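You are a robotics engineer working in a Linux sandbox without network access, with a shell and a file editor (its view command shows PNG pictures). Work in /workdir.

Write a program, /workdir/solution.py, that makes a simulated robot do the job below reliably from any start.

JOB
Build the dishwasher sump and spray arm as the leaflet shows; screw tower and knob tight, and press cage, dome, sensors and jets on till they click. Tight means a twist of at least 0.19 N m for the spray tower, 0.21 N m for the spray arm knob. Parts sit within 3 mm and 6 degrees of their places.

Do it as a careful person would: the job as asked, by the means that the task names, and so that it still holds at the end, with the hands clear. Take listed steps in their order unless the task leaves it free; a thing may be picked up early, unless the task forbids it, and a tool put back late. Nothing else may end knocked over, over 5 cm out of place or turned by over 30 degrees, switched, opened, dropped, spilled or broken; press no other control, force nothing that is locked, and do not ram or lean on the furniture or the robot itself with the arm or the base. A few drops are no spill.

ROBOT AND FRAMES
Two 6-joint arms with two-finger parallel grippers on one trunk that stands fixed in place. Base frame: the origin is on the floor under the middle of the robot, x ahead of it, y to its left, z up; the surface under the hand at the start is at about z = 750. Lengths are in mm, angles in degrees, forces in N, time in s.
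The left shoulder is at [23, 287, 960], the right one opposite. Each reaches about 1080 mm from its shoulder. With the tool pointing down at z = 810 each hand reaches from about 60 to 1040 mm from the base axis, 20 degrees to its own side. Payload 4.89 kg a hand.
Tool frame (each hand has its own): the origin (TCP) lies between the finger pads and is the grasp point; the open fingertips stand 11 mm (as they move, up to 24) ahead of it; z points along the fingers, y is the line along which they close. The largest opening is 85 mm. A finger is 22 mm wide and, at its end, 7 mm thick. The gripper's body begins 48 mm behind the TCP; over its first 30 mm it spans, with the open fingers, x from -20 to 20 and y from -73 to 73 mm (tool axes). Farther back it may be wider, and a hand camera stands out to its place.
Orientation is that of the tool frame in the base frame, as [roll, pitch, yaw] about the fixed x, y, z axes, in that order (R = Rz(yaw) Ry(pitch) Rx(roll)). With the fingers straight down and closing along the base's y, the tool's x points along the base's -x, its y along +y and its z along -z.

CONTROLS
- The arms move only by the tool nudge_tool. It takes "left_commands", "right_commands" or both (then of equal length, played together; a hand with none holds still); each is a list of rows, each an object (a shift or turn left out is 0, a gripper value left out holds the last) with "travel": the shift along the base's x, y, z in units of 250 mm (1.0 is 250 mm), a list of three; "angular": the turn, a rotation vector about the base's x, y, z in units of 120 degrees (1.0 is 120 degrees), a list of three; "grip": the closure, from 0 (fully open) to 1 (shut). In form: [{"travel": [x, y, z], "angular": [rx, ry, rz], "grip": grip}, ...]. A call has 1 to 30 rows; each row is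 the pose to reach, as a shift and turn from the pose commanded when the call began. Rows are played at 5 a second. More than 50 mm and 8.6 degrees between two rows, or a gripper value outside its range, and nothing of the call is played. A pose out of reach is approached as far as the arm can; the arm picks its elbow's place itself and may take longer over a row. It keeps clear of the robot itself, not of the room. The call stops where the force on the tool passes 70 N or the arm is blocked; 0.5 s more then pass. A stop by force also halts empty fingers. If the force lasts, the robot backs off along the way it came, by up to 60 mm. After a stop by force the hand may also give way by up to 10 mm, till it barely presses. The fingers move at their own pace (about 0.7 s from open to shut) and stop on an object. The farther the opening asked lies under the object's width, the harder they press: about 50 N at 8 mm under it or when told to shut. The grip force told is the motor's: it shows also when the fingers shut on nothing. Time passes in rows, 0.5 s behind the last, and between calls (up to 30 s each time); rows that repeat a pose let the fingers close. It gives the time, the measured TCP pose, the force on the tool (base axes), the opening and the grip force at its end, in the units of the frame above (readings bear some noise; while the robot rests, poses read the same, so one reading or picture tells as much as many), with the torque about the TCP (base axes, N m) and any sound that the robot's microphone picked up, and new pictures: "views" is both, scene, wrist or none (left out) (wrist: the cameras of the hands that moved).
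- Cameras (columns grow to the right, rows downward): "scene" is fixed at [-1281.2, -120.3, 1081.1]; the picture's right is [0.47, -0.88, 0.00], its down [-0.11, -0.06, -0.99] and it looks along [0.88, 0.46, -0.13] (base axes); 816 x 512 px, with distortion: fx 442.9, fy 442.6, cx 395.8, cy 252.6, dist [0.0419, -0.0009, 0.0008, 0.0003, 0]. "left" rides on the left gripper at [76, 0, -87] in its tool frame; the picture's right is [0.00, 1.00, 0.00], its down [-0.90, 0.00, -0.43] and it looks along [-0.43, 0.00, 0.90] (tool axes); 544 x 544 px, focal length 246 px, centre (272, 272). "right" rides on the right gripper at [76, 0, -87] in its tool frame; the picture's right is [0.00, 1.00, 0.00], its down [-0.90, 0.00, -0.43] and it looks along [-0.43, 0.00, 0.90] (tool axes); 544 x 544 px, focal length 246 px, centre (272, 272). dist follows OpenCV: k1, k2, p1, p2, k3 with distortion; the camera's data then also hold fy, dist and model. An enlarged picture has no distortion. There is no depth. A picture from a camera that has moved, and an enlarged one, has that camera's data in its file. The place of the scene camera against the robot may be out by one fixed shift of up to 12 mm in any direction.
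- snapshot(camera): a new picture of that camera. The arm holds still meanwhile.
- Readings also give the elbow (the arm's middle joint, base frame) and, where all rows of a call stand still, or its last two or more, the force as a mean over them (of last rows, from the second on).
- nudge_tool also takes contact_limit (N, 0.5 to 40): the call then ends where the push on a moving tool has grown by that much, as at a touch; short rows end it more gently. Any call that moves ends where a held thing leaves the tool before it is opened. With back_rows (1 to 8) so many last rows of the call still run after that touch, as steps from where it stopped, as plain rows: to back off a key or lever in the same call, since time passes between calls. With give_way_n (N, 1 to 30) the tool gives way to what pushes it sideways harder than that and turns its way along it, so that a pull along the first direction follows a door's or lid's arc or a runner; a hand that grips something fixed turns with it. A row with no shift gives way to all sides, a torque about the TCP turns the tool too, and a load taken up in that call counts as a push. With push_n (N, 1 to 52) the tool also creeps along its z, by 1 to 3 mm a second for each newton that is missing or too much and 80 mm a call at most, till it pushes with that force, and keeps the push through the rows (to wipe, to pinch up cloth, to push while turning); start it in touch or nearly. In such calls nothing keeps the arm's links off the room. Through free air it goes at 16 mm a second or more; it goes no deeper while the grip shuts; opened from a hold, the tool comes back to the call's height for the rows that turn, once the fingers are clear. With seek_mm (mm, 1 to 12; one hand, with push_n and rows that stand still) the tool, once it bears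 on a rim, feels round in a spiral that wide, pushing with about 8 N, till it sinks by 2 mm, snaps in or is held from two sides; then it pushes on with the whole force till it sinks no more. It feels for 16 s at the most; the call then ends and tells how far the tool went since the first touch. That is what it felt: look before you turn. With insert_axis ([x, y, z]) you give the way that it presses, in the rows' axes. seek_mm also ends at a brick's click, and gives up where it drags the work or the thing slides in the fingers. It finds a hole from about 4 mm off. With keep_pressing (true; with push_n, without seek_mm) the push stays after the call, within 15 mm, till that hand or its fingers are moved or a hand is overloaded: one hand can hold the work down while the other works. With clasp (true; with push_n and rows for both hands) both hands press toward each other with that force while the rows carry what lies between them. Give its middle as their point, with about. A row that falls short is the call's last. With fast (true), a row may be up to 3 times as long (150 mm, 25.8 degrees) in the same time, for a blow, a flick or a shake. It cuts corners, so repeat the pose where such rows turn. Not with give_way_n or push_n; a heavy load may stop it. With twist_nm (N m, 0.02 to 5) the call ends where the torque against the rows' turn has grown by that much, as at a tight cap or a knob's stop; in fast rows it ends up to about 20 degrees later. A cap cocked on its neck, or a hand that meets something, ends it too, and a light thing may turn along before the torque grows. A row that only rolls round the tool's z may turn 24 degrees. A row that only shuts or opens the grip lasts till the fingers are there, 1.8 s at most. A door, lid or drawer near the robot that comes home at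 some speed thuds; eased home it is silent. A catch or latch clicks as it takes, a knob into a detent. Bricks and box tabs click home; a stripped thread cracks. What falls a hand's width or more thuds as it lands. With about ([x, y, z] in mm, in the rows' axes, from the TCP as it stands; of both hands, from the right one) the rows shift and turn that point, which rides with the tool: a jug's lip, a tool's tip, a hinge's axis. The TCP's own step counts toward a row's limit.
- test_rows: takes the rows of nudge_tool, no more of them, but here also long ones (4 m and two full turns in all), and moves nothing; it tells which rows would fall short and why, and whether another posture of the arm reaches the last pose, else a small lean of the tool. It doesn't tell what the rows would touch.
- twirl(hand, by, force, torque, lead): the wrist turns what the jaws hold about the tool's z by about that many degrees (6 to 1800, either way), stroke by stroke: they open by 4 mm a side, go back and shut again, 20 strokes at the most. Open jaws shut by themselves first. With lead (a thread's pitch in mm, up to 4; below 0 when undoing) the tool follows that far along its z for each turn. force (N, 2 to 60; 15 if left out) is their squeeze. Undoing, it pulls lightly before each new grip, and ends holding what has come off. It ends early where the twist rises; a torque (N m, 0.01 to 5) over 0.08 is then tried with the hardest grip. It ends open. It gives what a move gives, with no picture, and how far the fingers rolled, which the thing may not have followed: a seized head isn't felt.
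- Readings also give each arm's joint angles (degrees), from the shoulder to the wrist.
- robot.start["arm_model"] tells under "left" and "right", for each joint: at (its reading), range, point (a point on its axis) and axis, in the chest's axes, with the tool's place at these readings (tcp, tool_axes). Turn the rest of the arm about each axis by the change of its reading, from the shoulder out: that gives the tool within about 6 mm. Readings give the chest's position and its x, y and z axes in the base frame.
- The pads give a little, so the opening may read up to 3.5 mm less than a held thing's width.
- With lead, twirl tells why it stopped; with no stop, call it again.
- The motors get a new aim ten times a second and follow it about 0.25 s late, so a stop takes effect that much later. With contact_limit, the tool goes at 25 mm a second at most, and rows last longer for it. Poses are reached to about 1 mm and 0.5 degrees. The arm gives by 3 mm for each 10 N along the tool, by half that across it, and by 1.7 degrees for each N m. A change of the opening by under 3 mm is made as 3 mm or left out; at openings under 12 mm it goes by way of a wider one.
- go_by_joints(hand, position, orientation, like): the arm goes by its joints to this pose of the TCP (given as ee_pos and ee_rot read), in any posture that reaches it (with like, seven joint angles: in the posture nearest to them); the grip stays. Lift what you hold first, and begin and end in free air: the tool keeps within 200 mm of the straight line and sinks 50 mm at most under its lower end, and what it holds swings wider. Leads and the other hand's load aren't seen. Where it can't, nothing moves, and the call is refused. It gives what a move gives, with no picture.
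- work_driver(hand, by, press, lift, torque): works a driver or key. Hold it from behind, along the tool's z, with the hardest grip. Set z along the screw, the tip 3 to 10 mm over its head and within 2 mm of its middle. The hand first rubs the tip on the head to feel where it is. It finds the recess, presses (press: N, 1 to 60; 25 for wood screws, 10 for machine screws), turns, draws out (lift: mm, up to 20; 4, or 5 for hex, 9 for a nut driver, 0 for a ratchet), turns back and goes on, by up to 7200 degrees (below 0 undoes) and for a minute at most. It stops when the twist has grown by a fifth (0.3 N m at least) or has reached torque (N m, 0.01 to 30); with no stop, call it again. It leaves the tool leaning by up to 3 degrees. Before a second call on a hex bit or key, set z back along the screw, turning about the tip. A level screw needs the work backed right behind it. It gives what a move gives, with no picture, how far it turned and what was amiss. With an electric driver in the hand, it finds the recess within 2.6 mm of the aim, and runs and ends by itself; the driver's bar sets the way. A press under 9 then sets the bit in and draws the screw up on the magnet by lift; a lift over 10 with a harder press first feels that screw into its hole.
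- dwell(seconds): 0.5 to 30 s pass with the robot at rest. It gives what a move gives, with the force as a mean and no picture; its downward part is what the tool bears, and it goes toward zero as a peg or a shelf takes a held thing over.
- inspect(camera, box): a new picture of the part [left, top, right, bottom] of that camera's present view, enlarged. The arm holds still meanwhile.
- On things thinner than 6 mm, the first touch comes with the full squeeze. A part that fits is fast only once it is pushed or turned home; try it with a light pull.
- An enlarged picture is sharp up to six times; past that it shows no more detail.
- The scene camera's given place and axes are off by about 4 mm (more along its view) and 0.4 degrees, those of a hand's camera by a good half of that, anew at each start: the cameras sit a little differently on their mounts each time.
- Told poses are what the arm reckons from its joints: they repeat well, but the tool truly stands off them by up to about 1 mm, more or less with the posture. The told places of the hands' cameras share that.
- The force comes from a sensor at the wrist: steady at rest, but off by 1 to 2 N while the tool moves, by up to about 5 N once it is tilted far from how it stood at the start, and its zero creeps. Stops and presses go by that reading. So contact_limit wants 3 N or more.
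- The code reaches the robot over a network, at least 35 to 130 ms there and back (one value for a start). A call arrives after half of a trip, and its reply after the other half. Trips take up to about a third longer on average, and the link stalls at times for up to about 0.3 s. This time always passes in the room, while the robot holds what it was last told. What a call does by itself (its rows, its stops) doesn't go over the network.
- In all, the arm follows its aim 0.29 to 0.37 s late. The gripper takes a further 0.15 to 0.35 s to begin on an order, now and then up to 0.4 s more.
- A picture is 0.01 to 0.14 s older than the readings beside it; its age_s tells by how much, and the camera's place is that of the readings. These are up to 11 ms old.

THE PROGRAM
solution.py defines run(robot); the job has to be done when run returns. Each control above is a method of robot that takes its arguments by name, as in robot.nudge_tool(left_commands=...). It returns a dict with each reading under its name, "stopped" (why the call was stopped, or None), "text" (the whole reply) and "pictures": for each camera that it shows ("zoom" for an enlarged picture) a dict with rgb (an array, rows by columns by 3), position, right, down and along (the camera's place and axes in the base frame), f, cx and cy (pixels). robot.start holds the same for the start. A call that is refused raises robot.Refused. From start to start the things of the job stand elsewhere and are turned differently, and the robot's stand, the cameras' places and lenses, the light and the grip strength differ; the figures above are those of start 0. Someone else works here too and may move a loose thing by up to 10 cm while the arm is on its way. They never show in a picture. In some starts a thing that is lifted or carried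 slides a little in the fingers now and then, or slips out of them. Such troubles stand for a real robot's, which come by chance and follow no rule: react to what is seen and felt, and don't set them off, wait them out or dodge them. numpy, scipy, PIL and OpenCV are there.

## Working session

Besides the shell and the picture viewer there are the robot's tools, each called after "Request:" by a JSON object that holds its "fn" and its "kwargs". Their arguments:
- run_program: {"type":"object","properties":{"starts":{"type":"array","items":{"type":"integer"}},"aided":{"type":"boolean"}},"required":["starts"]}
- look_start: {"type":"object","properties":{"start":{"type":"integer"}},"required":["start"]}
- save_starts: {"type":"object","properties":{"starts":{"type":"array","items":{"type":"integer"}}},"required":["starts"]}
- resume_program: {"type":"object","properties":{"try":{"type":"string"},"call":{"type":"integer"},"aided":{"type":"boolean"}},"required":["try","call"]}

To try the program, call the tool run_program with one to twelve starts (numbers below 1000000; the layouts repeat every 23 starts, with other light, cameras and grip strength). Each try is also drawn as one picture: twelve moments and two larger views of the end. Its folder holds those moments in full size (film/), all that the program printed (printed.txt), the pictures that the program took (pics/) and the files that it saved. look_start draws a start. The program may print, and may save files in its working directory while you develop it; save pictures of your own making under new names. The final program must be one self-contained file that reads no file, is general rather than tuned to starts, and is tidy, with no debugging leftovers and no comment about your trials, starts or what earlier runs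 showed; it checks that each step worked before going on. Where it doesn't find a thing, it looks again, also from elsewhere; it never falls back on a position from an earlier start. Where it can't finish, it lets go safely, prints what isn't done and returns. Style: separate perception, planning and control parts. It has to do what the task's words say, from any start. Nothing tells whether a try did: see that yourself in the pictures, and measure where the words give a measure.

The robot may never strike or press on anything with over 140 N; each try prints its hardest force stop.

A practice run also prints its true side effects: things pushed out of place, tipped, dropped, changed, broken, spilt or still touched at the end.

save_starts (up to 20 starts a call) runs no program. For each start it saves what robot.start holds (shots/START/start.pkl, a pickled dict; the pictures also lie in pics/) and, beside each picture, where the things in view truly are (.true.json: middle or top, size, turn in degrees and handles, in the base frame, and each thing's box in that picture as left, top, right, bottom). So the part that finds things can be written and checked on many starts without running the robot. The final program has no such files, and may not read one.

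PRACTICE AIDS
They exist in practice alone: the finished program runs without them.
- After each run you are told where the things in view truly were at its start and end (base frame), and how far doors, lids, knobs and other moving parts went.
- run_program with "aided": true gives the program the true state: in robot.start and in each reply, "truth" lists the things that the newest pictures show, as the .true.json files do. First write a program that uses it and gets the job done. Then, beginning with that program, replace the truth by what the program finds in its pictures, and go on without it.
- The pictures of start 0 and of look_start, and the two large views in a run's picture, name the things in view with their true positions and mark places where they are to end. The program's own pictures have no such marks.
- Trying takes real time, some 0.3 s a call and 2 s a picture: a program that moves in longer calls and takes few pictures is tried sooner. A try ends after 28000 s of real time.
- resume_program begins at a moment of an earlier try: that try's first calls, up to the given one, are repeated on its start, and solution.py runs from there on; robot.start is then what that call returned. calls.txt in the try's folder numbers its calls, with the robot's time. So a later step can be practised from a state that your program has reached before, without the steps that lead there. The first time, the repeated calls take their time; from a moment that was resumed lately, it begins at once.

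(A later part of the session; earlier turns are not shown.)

```bash
cd /workdir; cat src/d_scene.py
```

```text
from c_perception import *  # DEV
@dataclass(eq=False)
class Part:
    """One part to be fitted."""
    kind: Kind
    place: tuple
    state: str = "loose"        # then "held", "seated" and "done"
    body: Body = None           # None while it is not known where the part is
    mount: np.ndarray = None    # its pose on the housing, or on the spray arm, once it is seated
    last_seen: np.ndarray = None
    turned: float = 0           # how far it has been screwed on

    @property
    def upright(self):
        return tilt(self.body.pose) < 12 or self.kind.shape is BALL

    def lose(self):
        if self.body:
            self.last_seen = self.body.middle
        self.state, self.body, self.mount, self.turned = "loose", None, None, 0


class Scene:
    """All that is known of the bench and of the things on it."""
    UPRIGHT, FALLEN = (0,), (90, 110, 180)

    def __init__(self, housing):
        self.housing, self.frame = housing, housing.pose.copy()
        self.table, self.forward = self.frame[2, 3], heading(self.frame) + 90
        self.wall = self.frame @ shift(-BENCH_WIDTH, 0, 0)
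        self.back = BENCH_BACK
        self.trays, self.holders, self.doubts = {}, [], []
        self.parts = [Part(kind, (side * kind.place[0], *kind.place[1:])) for kind in KINDS.values()
                      for side in ((1, -1) if kind.fit == "jet" else (1,))]
        self.arm, self.knob = (part for part in self.parts if part.kind.shape in (SPRAY_ARM, KNOB))
        self.jets = [part for part in self.parts if part.kind.fit == "jet"]

    @property
    def leaflet(self):
        return Body(LEAFLET, self.frame @ shift(Y * self.back) @ turn(-X * LEAFLET_LEAN))

    def bodies(self, *without):
        known = [self.housing, *self.trays.values(), *self.holders, *(part.body for part in self.parts if part.body)]
        return [body for body in known if body not in without]

    def floor(self, points):
        """Height of the table, tray or deck under some points."""
        heights = np.full(points.shape[:-1], self.table)
        for tray in self.trays.values():
            heights[(abs(carry(inverse(tray.pose), points)[..., :2]) < TRAY_SIZE / 2).all(axis=-1)] += TRAY_FLOOR
        on_deck = np.linalg.norm((points - origin(self.housing.pose))[..., :2], axis=-1) < HOUSING.radius
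        return np.where(on_deck, self.table + DECK_HEIGHT, heights)

    def obstacles(self, *without):
        """The topmost points of all that stands over the floor."""
        points = np.vstack([body.points[body.shape.normals @ body.pose[2, :3] > -0.3]
                            for body in (self.leaflet, *self.bodies(*without))])
        points = points[points[:, 2] > self.floor(points) + 0.5]
        points = points[np.argsort(-points[:, 2])]
        return points[np.unique(points[:, :2] // 2 @ (1, 10000), return_index=True)[1]]

    def places(self, centre, reach, step):
        """Points of the floor round a centre that lie on the bench."""
        points = centre + grid(reach, step)
        points[:, 2] = self.floor(points)
        x, y, _ = carry(inverse(self.frame), points).T
        return points[(carry(inverse(self.wall), points)[:, 0] > 0) & (x < BENCH_WIDTH) & (y > BENCH_FRONT)
                      & (carry(inverse(self.leaflet.pose), points)[:, 1] < 30)]

    def side_of(self, point):
        return "left" if carry(inverse(self.frame), point)[0] < -40 else "right"

    def base(self, part):
        return self.arm.body if part in self.jets else self.housing

    def home(self, part):
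        return self.base(part).pose @ shift(part.place) @ turn(Z * part.kind.lead)

    def overhang(self, part):
        """Points of the spray arm as it will stand over the bench when it is a part's turn."""
        pose = self.home(self.arm) @ turn(-Z * self.arm.kind.lead * (part in self.jets))
        return carry(pose, thinned(600, SPRAY_ARM.points)[0])

    def add_tray(self, side, view):
        """Finds a tray with its holder ring, and beside the left one the wall."""
        tray = find_tray(view, carry(self.frame, X * SIDES[side] * TRAY_OFFSET), heading(self.frame))
        if tray:
            shape, place = HOLDERS[side]
            holder = Body(shape, tray.pose @ shift(*place, TRAY_FLOOR))
            align(holder, [view], (3, 3, 0, 0, 0, 0), (4, 3, 2, 1.5))
            self.trays[side] = tray
            self.holders.append(holder)
            edge = find_table_edge(view, self.frame) if side == "left" else None
            if edge is not None:
                self.wall = edge @ shift(-WALL_GAP, 0, 0)
        return bool(tray)

    def discover(self, sights, parts, tilts):
        """Seeks those of some parts that are missing, in views that are each given with a centre and a reach."""
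        missing = [part for part in parts if not part.body]
        found = []
        for kind, (view, centre, reach) in itertools.product(dict.fromkeys(part.kind for part in missing), sights):
            places = self.places(centre, reach, 4.3 if kind.shape.wide else 2.5)
            if len(places) and (tilts == self.UPRIGHT or not kind.shape.wide):
                found += [(*find, kind, view) for find in spot(kind, view, places, tilts, self.bodies(), 5)]
        least = 0.39 if tilts == self.UPRIGHT else 0.16
        sites = []
        for score, body, kind, view in sorted(found, key=lambda find: -find[0]):
            if score > least and self.is_new(body, view):
                site = next((site for site in sites if overlap(body, site["first"], view)), None)
                if site is None:
                    sites.append(site := {"first": body})
                site.setdefault(kind, (score - least, body))
        merits = np.array([[site.get(part.kind, (0,))[0] for site in sites] for part in missing], ndmin=2)
        for row, column in zip(*linear_sum_assignment(merits, maximize=True)):
            if merits[row, column] > 0:
                missing[row].body = sites[column][missing[row].kind][1]
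                note("found", missing[row].kind.name, merits[row, column] + least, missing[row].body.middle, tilt(missing[row].body.pose))  # DEV
        if self.arm in missing and self.arm.body:
            self.back = max(self.back, carry(inverse(self.frame), self.arm.body.middle)[1] + LEAFLET_GAP)

    def is_ruled_out(self, body):
        return sum(shape is body.shape and np.linalg.norm(body.middle - place) < 8 for shape, place in self.doubts) > 1

    def doubt(self, part):
        """Notes that a close look did not show a part; the second time, it is sought elsewhere."""
        self.doubts.append((part.kind.shape, part.body.middle))
        if self.is_ruled_out(part.body):
            part.lose()

    def is_new(self, body, view):
        """Whether a find is not ruled out, and not explained by what is known already."""
        if self.is_ruled_out(body) or any(overlap(body, part.body, view) for part in self.parts if part.body):
            return False
        return body.shape.colour not in PLAIN_COLOURS or stands_out(body, view, self.bodies())

    def discover_aslant(self, part, views):
        """Seeks a wide part that has fallen on top of other things; tells whether the views show it."""
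        centre = np.array([*part.last_seen[:2], self.table])
        score, body = spot_aslant(part.kind.shape, views, centre, 110)[0]
        note("aslant", score, body.middle, tilt(body.pose), heading(body.pose), [match(body, view) for view in views])  # DEV
        if score > 0.2 and not self.is_ruled_out(body) and min(presence(body, view) for view in views) > 0.3:
            part.body = body
        return bool(part.body)

    def update(self, view, centre, reach, wanted):
        """Checks the loose parts in a view, and seeks a wanted one and all that are no longer where they were."""
        loose = [part for part in self.parts if part.state == "loose"]
        sought = [wanted]
        for part in loose:
            if not part.body or np.linalg.norm((part.body.middle - centre)[:2]) > reach:
                continue
            others = self.bodies(part.body)
            if view.shows(thinned(100, part.body.points)[0], others).mean() > 0.6 \
                    and follow(part.kind, part.body, view, others) < (0.12 if tilt(part.body.pose) > 1 else 0.3):
                note("gone", part.kind.name)  # DEV
                part.lose()
                sought.append(part)
        self.discover([(view, centre, reach)], loose, self.UPRIGHT)
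        self.discover([(view, centre, reach)], dict.fromkeys(sought), self.FALLEN)

    def examine(self, part, views):
        """Finds out from two close views how a part stands or lies; tells whether they show it."""
        kind, others = part.kind, self.bodies(part.body)
        guesses = [Body(kind.shape, part.body.pose)]
        for tilts in (self.UPRIGHT, self.FALLEN)[:2 - kind.shape.wide]:
            guesses += [body for _, body in spot(kind, views[0], self.places(part.body.middle, 16, 2), tilts, others)]
        fits = []
        for body in guesses:
            score = pin_down(kind, body, views, others)
            foot = origin(level(body.pose))
            if tilt(body.pose) < 6 and abs(foot[2] - self.floor(foot)) < 3:
                self.stand(body)
                align(body, views, (2, 2, 0, 0, 0, 3 * bool(kind.period)), (1.5, 1, 0.7, 0.5), others)
                score += 0.08
            fits.append((score, body))
        score, body = max(fits, key=lambda fit: fit[0])
        note("examined", score, body.middle, tilt(body.pose), [fit[0] for fit in fits])  # DEV
        if score > 0.27:
            part.body = body
        return score > 0.27

    def stand(self, body):
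        """Sets a body upright on the floor under it."""
        foot = origin(level(body.pose))
        body.pose = shift(Z * (self.floor(foot) - foot[2])) @ level(body.pose)

    def restack(self):
        for part in self.parts:
            if part.mount is not None:
                part.body.pose = self.base(part).pose @ part.mount

    def follow_housing(self, view, anywhere=False):
        """Fits the housing, with what sits on it, to a view; tells whether it shows there."""
        before = self.housing.pose
        found = find_housing(view, self.table)[1] if anywhere else None
        if found:
            self.housing.pose = shift(found.pose[:2, 3], self.table) @ turn(Z * heading(found.pose))
            self.restack()
        riders = [part.body for part in self.parts if part.mount is not None and part not in (self.arm, *self.jets)]
        align(self.housing, [view], (2, 2, 0, 0, 0, 1.5), (3, 2, 1.5, 1, 0.7, 0.5), self.bodies(), riders=riders)
        self.restack()
        scores = [match(body, view, self.bodies()) for body in (self.housing, *riders)]
        score = sum(scores) / max(1, np.count_nonzero(scores))
        note("housing", score, origin(self.housing.pose) - origin(before), heading(self.housing.pose))  # DEV
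        if score < 0.3:
            self.housing.pose = before
            self.restack()
        return score >= 0.3

    def follow_arm(self, view, anywhere=False):
        """Fits the spray arm, which spins and rocks on its tower, to a view; tells whether it shows there."""
        body = self.arm.body
        before = body.pose
        riders = [jet.body for jet in self.jets if jet.mount is not None]
        others = self.bodies(body, *riders)
        if anywhere:
            body.pose = shift(origin(self.home(self.arm))) @ turn(Z * heading(before))
            orient(body, [view], 180, others)
        self.arm.mount = inverse(self.housing.pose) @ level(body.pose)
        self.restack()
        align(body, [view], (0.5, 0.5, 0.2, 0, 1.5, 1.5), (4, 3, 2, 1.5, 1, 0.7, 0.5), others,
              axes=body.pose[:3, :3], riders=riders)
        score = match(body, view, self.bodies())
        note("arm", score, rotation_vector(inverse(self.housing.pose) @ body.pose), carry(inverse(self.home(self.arm)), origin(body.pose)))  # DEV
        self.arm.mount = inverse(self.housing.pose) @ (body.pose if score >= 0.3 else before)
        self.restack()
        return score >= 0.3

    def seen_on_seat(self, part, view):
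        """The pose in which a view shows a seated part; None if it does not show there."""
        body, others = Body(part.kind.shape, part.body.pose), self.bodies(part.body)
        if part.kind.period and not body.shape.wide:
            orient(body, [view], part.kind.period, others)
        score = follow(part.kind, body, view, others, 1.5)
        note("seated", score, origin(inverse(part.body.pose) @ body.pose), heading(inverse(part.body.pose) @ body.pose))  # DEV
        return body.pose if score > 0.2 else None
```

```bash
cd /workdir; cat src/e_planning.py
```

```text
from d_scene import *  # DEV
# ======================================================================================
# Planning
# ======================================================================================


def tool_pose(position, yaw, lean=0.0):
    """Tool pose with the fingers down, then leant forward (away from the camera) and turned by yaw."""
    return shift(position) @ turn(Z * yaw) @ turn(-Y * lean) @ FINGERS_DOWN


class Linkage:
    """Kinematics of one arm, from the model that the robot gives."""

    def __init__(self, model, chest):
        real = [index for index, axis in enumerate(model["axis"]) if any(axis)]
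        self.at, self.range = np.array(model["at"])[real], np.array(model["range"])[real]
        self.points = carry(chest, np.array(model["point"])[real])
        self.axes = unit(np.array(model["axis"])[real] @ chest[:3, :3].T)
        self.tool = shift(model["tcp"])
        self.tool[:3, :3] = Rotation.from_matrix(np.array(model["tool_axes"]).T).as_matrix()
        self.tool = chest @ self.tool
        self.offset = (origin(self.tool) - self.points[0]) @ self.axes[1] * np.sign(
            self.axes[1] @ np.cross(Z, origin(self.tool) - self.points[0]))

    def bearing(self, position):
        """Direction of the arm's plane when the tool hangs at a position."""
        x, y, _ = position - self.points[0]
        return math.degrees(math.atan2(y, x) - math.asin(np.clip(self.offset / math.hypot(x, y), -1, 1)))

    def split(self, tool):
        """A tool's turn as its swing away from straight down and its yaw, within the wrist's range."""
        lean = swing(-Z, tool[:3, 2])
        yaw = heading(turn(-lean) @ tool @ FINGERS_DOWN)
        bearing = self.bearing(origin(tool))
        return lean, bearing + wrap(yaw - bearing)

    def between(self, start, end, step, angle_step):
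        """Poses along a straight way from one pose to another that the wrist can follow."""
        (lean0, yaw0), (lean1, yaw1) = self.split(start), self.split(end)
        way = origin(end) - origin(start)
        count = math.ceil(max(np.linalg.norm(way) / step,
                              (np.linalg.norm(lean1 - lean0) + abs(yaw1 - yaw0)) / angle_step, 1))
        return [shift(origin(start) + t * way) @ turn(lean0 + t * (lean1 - lean0))
                @ turn(Z * (yaw0 + t * (yaw1 - yaw0))) @ FINGERS_DOWN for t in np.arange(1, count + 1) / count]

    def forward(self, joints):
        pose, points, axes = np.eye(4), [], []
        for point, axis, angle in zip(self.points, self.axes, joints - self.at):
            points.append(carry(pose, point))
            axes.append(pose[:3, :3] @ axis)
            pose = pose @ turn(axis * angle, point)
        return pose @ self.tool, np.array(points), np.array(axes)

    def reach(self, tool):
        """The places of the joints with the tool at a pose; None if that is not within easy reach."""
        joints = self.at.copy()
        swivel = self.bearing(origin(tool)) - self.bearing(origin(self.tool))
        joints[0] += swivel * self.axes[0][2]
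        joints[5] += (self.split(tool)[1] - self.split(self.tool)[1] - swivel) * self.axes[5][2]
        for _ in range(40):
            pose, points, axes = self.forward(joints)
            miss = np.hstack([origin(tool) - origin(pose), 4 * rotation_vector(tool @ inverse(pose))])
            if np.linalg.norm(miss) < 1:
                within = (joints > self.range[:, 0] + 12) & (joints < self.range[:, 1] - 12)
                return points if within.all() and 20 < abs(joints[4]) < 160 else None
            slopes = np.hstack([np.radians(np.cross(axes, origin(pose) - points)), 4 * axes]).T
            step = np.linalg.solve(slopes.T @ slopes + 0.05 * np.eye(6), slopes.T @ miss)
            joints += step / max(1, np.abs(step).max() / 15)
            joints[2] = max(joints[2], 5)
        return None


def swept_boxes(width, opening, margin):
    """The room that the hand takes as it shuts from an opening to a width, with a margin on its outer sides."""
    shut, wide = hand_boxes(width + 0.8), hand_boxes(opening)
    boxes = np.stack([np.minimum(shut, wide)[..., 0], np.maximum(shut, wide)[..., 1]], axis=-1)
    growth = np.tile([[-margin, margin], [-margin, margin], [0, 1.2]], (len(boxes), 1, 1))
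    growth[0:6:2, 1, 1] = growth[1:6:2, 1, 0] = 0
    growth[6:] = (-4, 4)
    return boxes + growth


def rise_over(tool, boxes, points):
    """How far boxes that are lowered from above stop over a tool pose, as they meet the first of some points."""
    up = np.where(abs(tool[2, :3]) < 1e-6, 1e-6, tool[2, :3])
    steps = (carry(inverse(tool), points) / up).T[..., None]
    near, far = np.sort(boxes / up[:, None], axis=-1).T
    enter, leave = (steps - far[:, None]).max(axis=0), (steps - near[:, None]).min(axis=0)
    return leave[enter < leave].max(initial=-math.inf)


def room_at(place, points):
    """The distance from a place to the nearest of some points, seen from above."""
    return np.hypot(*(points - place)[:, :2].T).min()


def weakness(tool, width, ends):
    """The cost of a grip that has too little of the line between two points well on its pads."""
    x, _, z = carry(inverse(tool), line(*ends, 0.5)[0]).T
    inset = np.minimum(11 - abs(x), 18.5 - abs(z - fingertip(width) + 18.5))
    length = np.linalg.norm(ends[1] - ends[0])
    held = np.clip(inset / 3, 0, 1).mean() * length
    return 30 * max(0, 1 - held / min(length - 1.5, 11)) ** 2 if held > 2 else math.inf


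def resting_leans(shape, pose):
    """The leans of the hand at which a part, held at a pose in the tool frame, can be put down; each with a cost."""
    if abs(pose[1, 2]) > 0.5:
        return [(24 + 4 * math.hypot(pose[0, 2], pose[2, 2]), 0)]
    stand = math.degrees(math.atan2(-pose[0, 2], -pose[2, 2]))
    leans = [(0, stand), (3, stand - math.copysign(shape.tipping / 2, stand)),
             (20, wrap(stand + 90)), (20, wrap(stand - 90))]
    return [(cost, lean) for cost, lean in leans if -75 <= lean <= 55]


@dataclass
class Grip:
    """How a part sits in the hand."""
    pose: np.ndarray            # of the part, in the tool frame
    width: float
    opening: float              # to come and to go with
    direct: bool                # whether it can be seated like this; if not, it is put down to be taken anew

    def raised(self, tool, rise):
        """The tool's pose and the grip, when the part is taken higher up."""
        higher = shift(Z * rise) @ tool
        return higher, replace(self, pose=inverse(higher) @ tool @ self.pose)


class Planner:
    """Finds poses and ways for one arm that keep it clear of all that is in the scene."""

    def __init__(self, scene, linkage, camera):
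        self.scene, self.linkage, self.camera = scene, linkage, camera
        self.failed = []

    def rise(self, tool, boxes, points):
        """How much higher than a pose the hand has to stay to be clear of the floor and of some points."""
        corners = carry(tool, corners_of(boxes)).reshape(-1, 3)
        (left, front, low), (right, back, _) = corners.min(axis=0), corners.max(axis=0)
        x, y, z = points.T
        near = points[(z > low) & (x > left) & (x < right) & (y > front) & (y < back)]
        return max(0, rise_over(tool, boxes, near), (self.scene.floor(corners) - corners[:, 2]).max())

    def wall_gap(self, tool, opening, joints=None):
        wall = inverse(self.scene.wall)
        gap = carry(wall @ tool, corners_of(hand_boxes(opening)))[..., 0].min() - 5
        return gap if joints is None else min(gap, (carry(wall, joints[3:])[:, 0] - LINK_RADII).min())

    def is_free(self, tool, opening):
        """Whether the arm reaches a pose with its links clear of wall, bench, leaflet and trunk."""
        joints = self.linkage.reach(tool) if self.wall_gap(tool, opening) > 0 else None
        if joints is None or self.wall_gap(tool, opening, joints) < 0:
            return False
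        links = joints[3:]
        room = np.min([links[:, 2] - self.scene.table - 50, -carry(inverse(self.scene.leaflet.pose), links)[:, 1],
                       np.hypot(*links[:, :2].T) - TRUNK_RADIUS], axis=0)
        return bool((room > LINK_RADII).all())

    def awkwardness(self, tool, yaw):
        """What it costs to be turned away from a yaw, to lean, and to come near a pose that has failed."""
        lean, own = self.linkage.split(tool)
        tried = sum(np.linalg.norm(origin(tool) - origin(pose)) < 15
                    and np.linalg.norm(rotation_vector(tool @ inverse(pose))) < 20 for pose in self.failed)
        return abs(wrap(own - yaw)) / 150 + np.linalg.norm(lean) / 15 + 3 * tried

    def route(self, start, end, opening, load=None):
        """Corners of a way: up, across at a safe height and clear of the wall, and down. The load is a held body."""
        boxes = hand_boxes(opening)
        if load:
            points = carry(inverse(start), load.points)
            boxes = np.vstack([boxes, [np.column_stack([points.min(axis=0), points.max(axis=0)])]])
        boxes += (-8, 8)
        height = min(start[2, 3], end[2, 3])
        corners = [shift(Z * (height - pose[2, 3])) @ pose for pose in (start, end)]
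        lack = -min(self.wall_gap(pose, opening, self.linkage.reach(pose))
                    for pose in self.linkage.between(*corners, 60, 15))
        if lack > 3:
            corners[1:1] = [shift(self.scene.wall[:3, 0] * (lack + 5)) @ pose for pose in corners]
        poses = [pose for pair in zip(corners, corners[1:]) for pose in self.linkage.between(*pair, 15, 8)]
        points = self.scene.obstacles(load)
        lowest = min(carry(pose, corners_of(boxes))[..., 2].min() for pose in poses)
        rise = max(self.scene.table + TRAVEL_HEIGHT - lowest, *(self.rise(pose, boxes, points) for pose in poses))
        floors = [start[2, 3], *[height] * (len(corners) - 2), end[2, 3]]
        return [shift(Z * max(rise, floor - height)) @ pose for pose, floor in zip(corners, floors)] + [end]

    def cheapest(self, tools, yaw, boxes, points, opening, most, limit=math.inf):
        """Of some tool poses the free one that costs least, if under a limit: its cost, the pose, and its rise."""
        best = (limit, None, 0)
        for cost, tool in sorted(((self.awkwardness(tool, yaw), tool) for tool in tools), key=lambda pair: pair[0]):
            if cost >= best[0]:
                break
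            rise = self.rise(tool, boxes, points)
            cost += 4 * rise / most
            if rise <= most and cost < best[0] and self.is_free(shift(Z * rise) @ tool, opening):
                best = (cost, tool, rise)
        return best

    def sighting(self, point, height, yaw, slant, lean):
        """The tool pose with the camera at a height over a point, and set back from it by a slant."""
        tool = tool_pose(point + height * (Z - ring(1, yaw)[0] * math.tan(math.radians(slant))), yaw, lean)
        return shift(-tool[:3, :3] @ origin(self.camera.mount)) @ tool

    def eased(self, tool, point):
        """A pose swung about a point toward the shoulder, as far as it takes to be within easy reach."""
        axis = unit(np.cross(Z, self.linkage.points[0] - point))
        poses = (turn(axis * angle, point) @ tool for angle in range(0, 45, 5))
        return next((pose for pose in poses if self.linkage.reach(pose) is not None), tool)

    def viewpoint(self, point, height, opening, slant=0, yaw=None):
        """A free tool pose that is as near to such a sighting as can be; None if there is none."""
        yaw = self.scene.forward if yaw is None else yaw
        tools = [self.sighting(point, height, angle, slant + extra, max(0, slant - 20) + extra)
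                 for angle in yaw + np.arange(0, 360, 15) for extra in ((0, -15, 15, -30) if slant <= 20 else (0, 10))]
        _, tool, rise = self.cheapest(tools, yaw, hand_boxes(opening) + (-12, 12), self.scene.obstacles(), opening, 120)
        return None if tool is None else shift(Z * rise) @ tool

    def put(self, grip, poses, points, yaw, most, limit=math.inf):
        """Of some poses for a held part, the one that suits the hand best, as `cheapest` gives it."""
        boxes = swept_boxes(grip.width, grip.opening, 1.2)
        return self.cheapest([pose @ inverse(grip.pose) for pose in poses], yaw, boxes, points, grip.opening, most, limit)

    def seat(self, part, grip, points, most):
        """How to bring a held part to its place."""
        home, kind = self.scene.home(part), part.kind
        yaw = self.scene.forward
        if kind.fit == "screw":
            yaw = self.linkage.bearing(origin(home)) + STROKE
        if kind.fit == "jet":
            yaw = heading(home) + 180 * (part.place[0] < 0)
        first = 0 if kind.period else yaw - self.linkage.split(home @ inverse(grip.pose))[1]
        poses = [home @ turn(Z * angle) for angle in first + np.arange(0, 360, kind.period or 15)]
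        return self.put(grip, poses, points, yaw, most)

    def free_spots(self, part, points):
        """The places of the nearer tray that lie farthest from some points, and from the spray arm to come."""
        if part in (self.scene.knob, *self.scene.jets):
            points = np.vstack([points, self.scene.overhang(part)])
        points = np.vstack([points, *map(origin, self.failed)])
        tray = self.scene.trays[self.scene.side_of(part.body.middle)]
        spots = grid(120, 10) + Z * TRAY_FLOOR
        spots = carry(tray.pose, spots[(abs(spots[:, :2]) < TRAY_SIZE / 2 - 30).all(axis=1)])
        room = np.array([room_at(place, points) for place in spots])
        return [spots[index] for index in peaks(room, spots, 9, 25) if room[index] > part.kind.shape.radius + 8]

    def can_right(self, kind, pose, points):
        """Whether a part that lies at a pose can be taken there at a slant, as it has to be to stand it up."""
        hold = kind.holds[0]
        tool = tool_pose(carry(pose, Z * (hold.low + hold.high) / 2), heading(pose @ turn(Y * 90)), 45)
        tool = tool @ shift(-Z * fingertip(hold.width))
        return self.rise(tool, swept_boxes(hold.width, hold.width + 8, 4), points) < 4 \
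            and self.is_free(tool, hold.width + 8)

    def set_down(self, part, grip, spots, points, limit=math.inf):
        """How to put a held part down on a free spot: upright if it can be, else so that it can be stood up next."""
        shape, best = part.kind.shape, (limit, None, 0)
        for penalty, lean in resting_leans(shape, grip.pose):
            pose = tool_pose((0, 0, 0), self.scene.forward, lean) @ grip.pose
            pose = shift(-carry(pose, shape.middle)) @ pose
            pose = shift(-Z * carry(pose, shape.points)[:, 2].min()) @ pose
            for extra, place in zip(penalty + np.arange(len(spots)) / 4, spots):
                if extra + abs(lean) / 15 < best[0]:
                    poses = [shift(place) @ turn(Z * angle) @ pose for angle in range(0, 360, 30)]
                    poses = [pose for pose in poses if tilt(pose) < 45 or self.can_right(part.kind, pose, points)]
                    cost, tool, rise = self.put(grip, poses, points, self.scene.forward,
                                                5 if tilt(pose) > 45 else 2, best[0] - extra)
                    best = best if tool is None else (cost + extra, tool, rise)
        return best

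    def holds(self, part):
        """The ways to set the pads on a part: its pose, the width, the line of contact, how low to reach, the yaws."""
        kind, pose = part.kind, part.body.pose
        if part.upright or tilt(pose) > 168:
            pose = turn(swing(pose[:3, 2], Z if part.upright else -Z), part.body.middle) @ pose
        along = math.degrees(math.atan2(pose[1, 2], pose[0, 2]))
        for hold in kind.holds:
            ends = carry(pose, [(*hold.at, hold.low), (*hold.at, hold.high)])
            if hold.closing is not None:
                closing = pose @ turn(Z * hold.closing)
                yaws = [heading(closing) - 90, heading(closing) + 90] if abs(closing[2, 0]) < 0.2 else []
            elif abs(pose[2, 2]) > 0.999:
                yaws = self.scene.forward + np.arange(0, 360, 15)
            else:
                yaws = [along, along + 180]
            yield pose, hold.width, ends, ends[:, 2].min() - 7 * math.hypot(*pose[:2, 2]), yaws
        for closing in along + np.arange(-30, 31, 15) if abs(pose[2, 2]) < 0.6 else ():
            spread = (carry(pose, kind.solid) - part.body.middle) @ ring(1, closing)[0]
            middle = part.body.middle + ring(1, closing)[0] * (spread.min() + spread.max()) / 2
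            if np.ptp(spread) < FULL_OPENING - 15:
                yield pose, np.ptp(spread), [middle - 5 * Z, middle + 3 * Z], middle[2] - 7, closing + np.array([-90, 90])

    def grips(self, part, direct):
        """Tool poses at a part, the cheapest first, each with the least cost to come, a grip and a line of contact."""
        leans, slides = (-7, 7, *range(-45 if direct else -75, 46, 15)), (0, -4, 4, -8, 8)
        if direct and part.kind.fit == "screw":
            leans, slides = (0,), (0,)
        options = []
        for pose, width, ends, lowest, yaws in self.holds(part):
            for yaw, lean, slide in itertools.product(yaws, leans, slides):
                tool = tool_pose(np.mean(ends, axis=0), yaw, lean) @ shift(0, 0, 6 - fingertip(width))
                corner = carry(tool, [(x, 0, fingertip(width)) for x in (-11, 11)])[:, 2].min()
                tool = shift(slide * ring(1, yaw)[0] + Z * (lowest - corner)) @ tool
                cost = self.awkwardness(tool, self.scene.forward) + abs(slide) / 5
                to_come = abs(lean) / 15 if direct else min(
                    (penalty + abs(rest) / 15 for penalty, rest in resting_leans(part.kind.shape, inverse(tool) @ pose)),
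                    default=math.inf)
                options += [(cost + (6 - play) / 2, to_come, tool, ends,
                             Grip(inverse(tool) @ pose, width, min(width + 2 * play, FULL_OPENING), direct))
                            for play in (6, 4, 2.5)]
        return sorted(options, key=lambda option: option[0] + option[1])

    def best_grip(self, part, direct):
        """The tool's pose and the grip to take a part with, to seat it or else to put it down; None if there is none."""
        points = self.scene.obstacles(part.body)
        spots = [] if direct else self.free_spots(part, points)
        best, least, seats = None, math.inf, {}
        for cost, to_come, tool, ends, grip in self.grips(part, direct):
            if cost + to_come >= least:
                break
            if self.wall_gap(tool, grip.opening) < 0:
                continue
            boxes = swept_boxes(grip.width, grip.opening, 2.5)
            rise = max(self.rise(tool, boxes, points), self.rise(tool, boxes, carry(tool @ grip.pose, part.kind.solid)))
            tool, grip = grip.raised(tool, rise)
            if cost + to_come + weakness(tool, grip.width, ends) >= least or not self.is_free(tool, grip.opening):
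                continue
            if direct:
                key = (grip.opening, *grip.pose[:3, 0 if part.kind.period else 2:].round(1).ravel())
                extra, seat, rise = seats[key] = seats.get(key) or self.seat(part, grip, points, 30)
                choices = [(extra + (rise - lift), *grip.raised(tool, lift))
                           for lift in np.linspace(max(0, rise - 3.5), rise, 3)]
            else:
                extra, seat, _ = self.set_down(part, grip, spots, points, least - cost)
                choices = [(extra, tool, grip)]
            for extra, tool, grip in choices if seat is not None else ():
                if cost + extra + weakness(tool, grip.width, ends) < least:
                    best, least = (tool, grip), cost + extra + weakness(tool, grip.width, ends)
        note("grip", part.kind.name, least, best and (best[1].opening, self.linkage.split(best[0])[1], np.linalg.norm(self.linkage.split(best[0])[0]), origin(best[1].pose)))  # DEV
        return best

    def square_grip(self, part):
        """Like `best_grip`, for a wide part that rests at a slant: the hand comes square to its face."""
        hold, pose = part.kind.holds[0], part.body.pose
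        points, opening = self.scene.obstacles(part.body), hold.width + 12
        for height in hold.low + fingertip(hold.width) + np.array([1.5, 4, 7]):
            tools = [pose @ tool_pose((*hold.at, height), hold.closing + side) for side in (-90, 90)]
            _, tool, _ = self.cheapest(tools, self.scene.forward, swept_boxes(hold.width, opening, 1.5), points, opening, 1)
            if tool is not None:
                return tool, Grip(inverse(tool) @ pose, hold.width, opening, True)
        return None

    def taking(self, part, to_seat):
        """How to take a loose part: so that it can be seated, if that is wanted and can be done, else to put it down."""
        if part.kind.shape.wide and tilt(part.body.pose) > 3:
            return self.square_grip(part)
        return to_seat and part.upright and self.best_grip(part, True) or self.best_grip(part, False)

    def shoving(self, part):
        """The pose from which the shut fingers can push a cramped part toward the housing, and the way; or None."""
        scene, middle = self.scene, part.body.middle
        points, steps = scene.obstacles(part.body), np.linspace(0, 1, 12)
        points = points[np.linalg.norm((points - middle)[:, :2], axis=1) < 200]
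        bearings = heading(scene.trays[scene.side_of(middle)].pose) + np.arange(0, 360, 15)
        for bearing in sorted(bearings, key=lambda angle: ring(1, angle)[0] @ (middle - origin(scene.frame)))[:12]:
            ahead = ring(1, bearing)[0]
            behind = ahead * (((part.body.points - middle) @ ahead).min() - 19) - 3 * Z
            way = ahead * SHOVE
            if min(room_at(middle + step * way, points) for step in steps[2:]) < part.kind.shape.radius - 1:
                continue
            tools = [tool_pose(middle + behind + slide * np.cross(Z, ahead), bearing + 180, lean) @ shift(-Z * fingertip(0))
                     for slide in (0, -4, 4, -8, 8) for lean in (0, 15, 30)]
            passed = np.vstack([part.body.points, *(points - step * way for step in steps)])
            _, tool, rise = self.cheapest(tools, scene.forward, swept_boxes(0, 1, 2), passed, 0, 5)
            if tool is not None:
                return shift(Z * rise) @ tool, way
        return None

    def pressing(self, part):
        """The tool's pose with the fingertips on a part that is home, and their opening."""
        height, opening, closing = part.kind.press
        tool = tool_pose(Z * (height + fingertip(opening)), closing - 90)
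        grip = Grip(inverse(tool), opening, opening, True)
        return self.seat(part, grip, self.scene.obstacles(part.body), 2)[1], opening

    def screw_grip(self, part, yaw):
        """The tool's pose to take a part on its thread, with the wrist at a yaw."""
        kind, hold, home = part.kind, part.kind.holds[0], origin(self.scene.home(part))
        height = kind.rest * max(0, 1 - part.turned / kind.thread) + hold.low + 0.5 + fingertip(hold.width)
        return tool_pose(home + Z * height, self.linkage.bearing(home) + yaw)

    def blade_grip(self, side, angle):
        """The tool's pose to take that blade of the mounted spray arm which stays on one side in a turn by an angle."""
        hold, arm = BLADE_HOLD, self.scene.arm
        middle = -90 * SIDES[side] - angle / 2
        yaw = middle + wrap(heading(arm.body.pose) - middle, 180)
        place = Z * (hold.low - 2 + fingertip(hold.width)) + hold.at[0] * ring(1, yaw)[0]
        return tool_pose(origin(self.scene.home(arm)) + place, yaw + 180)
```

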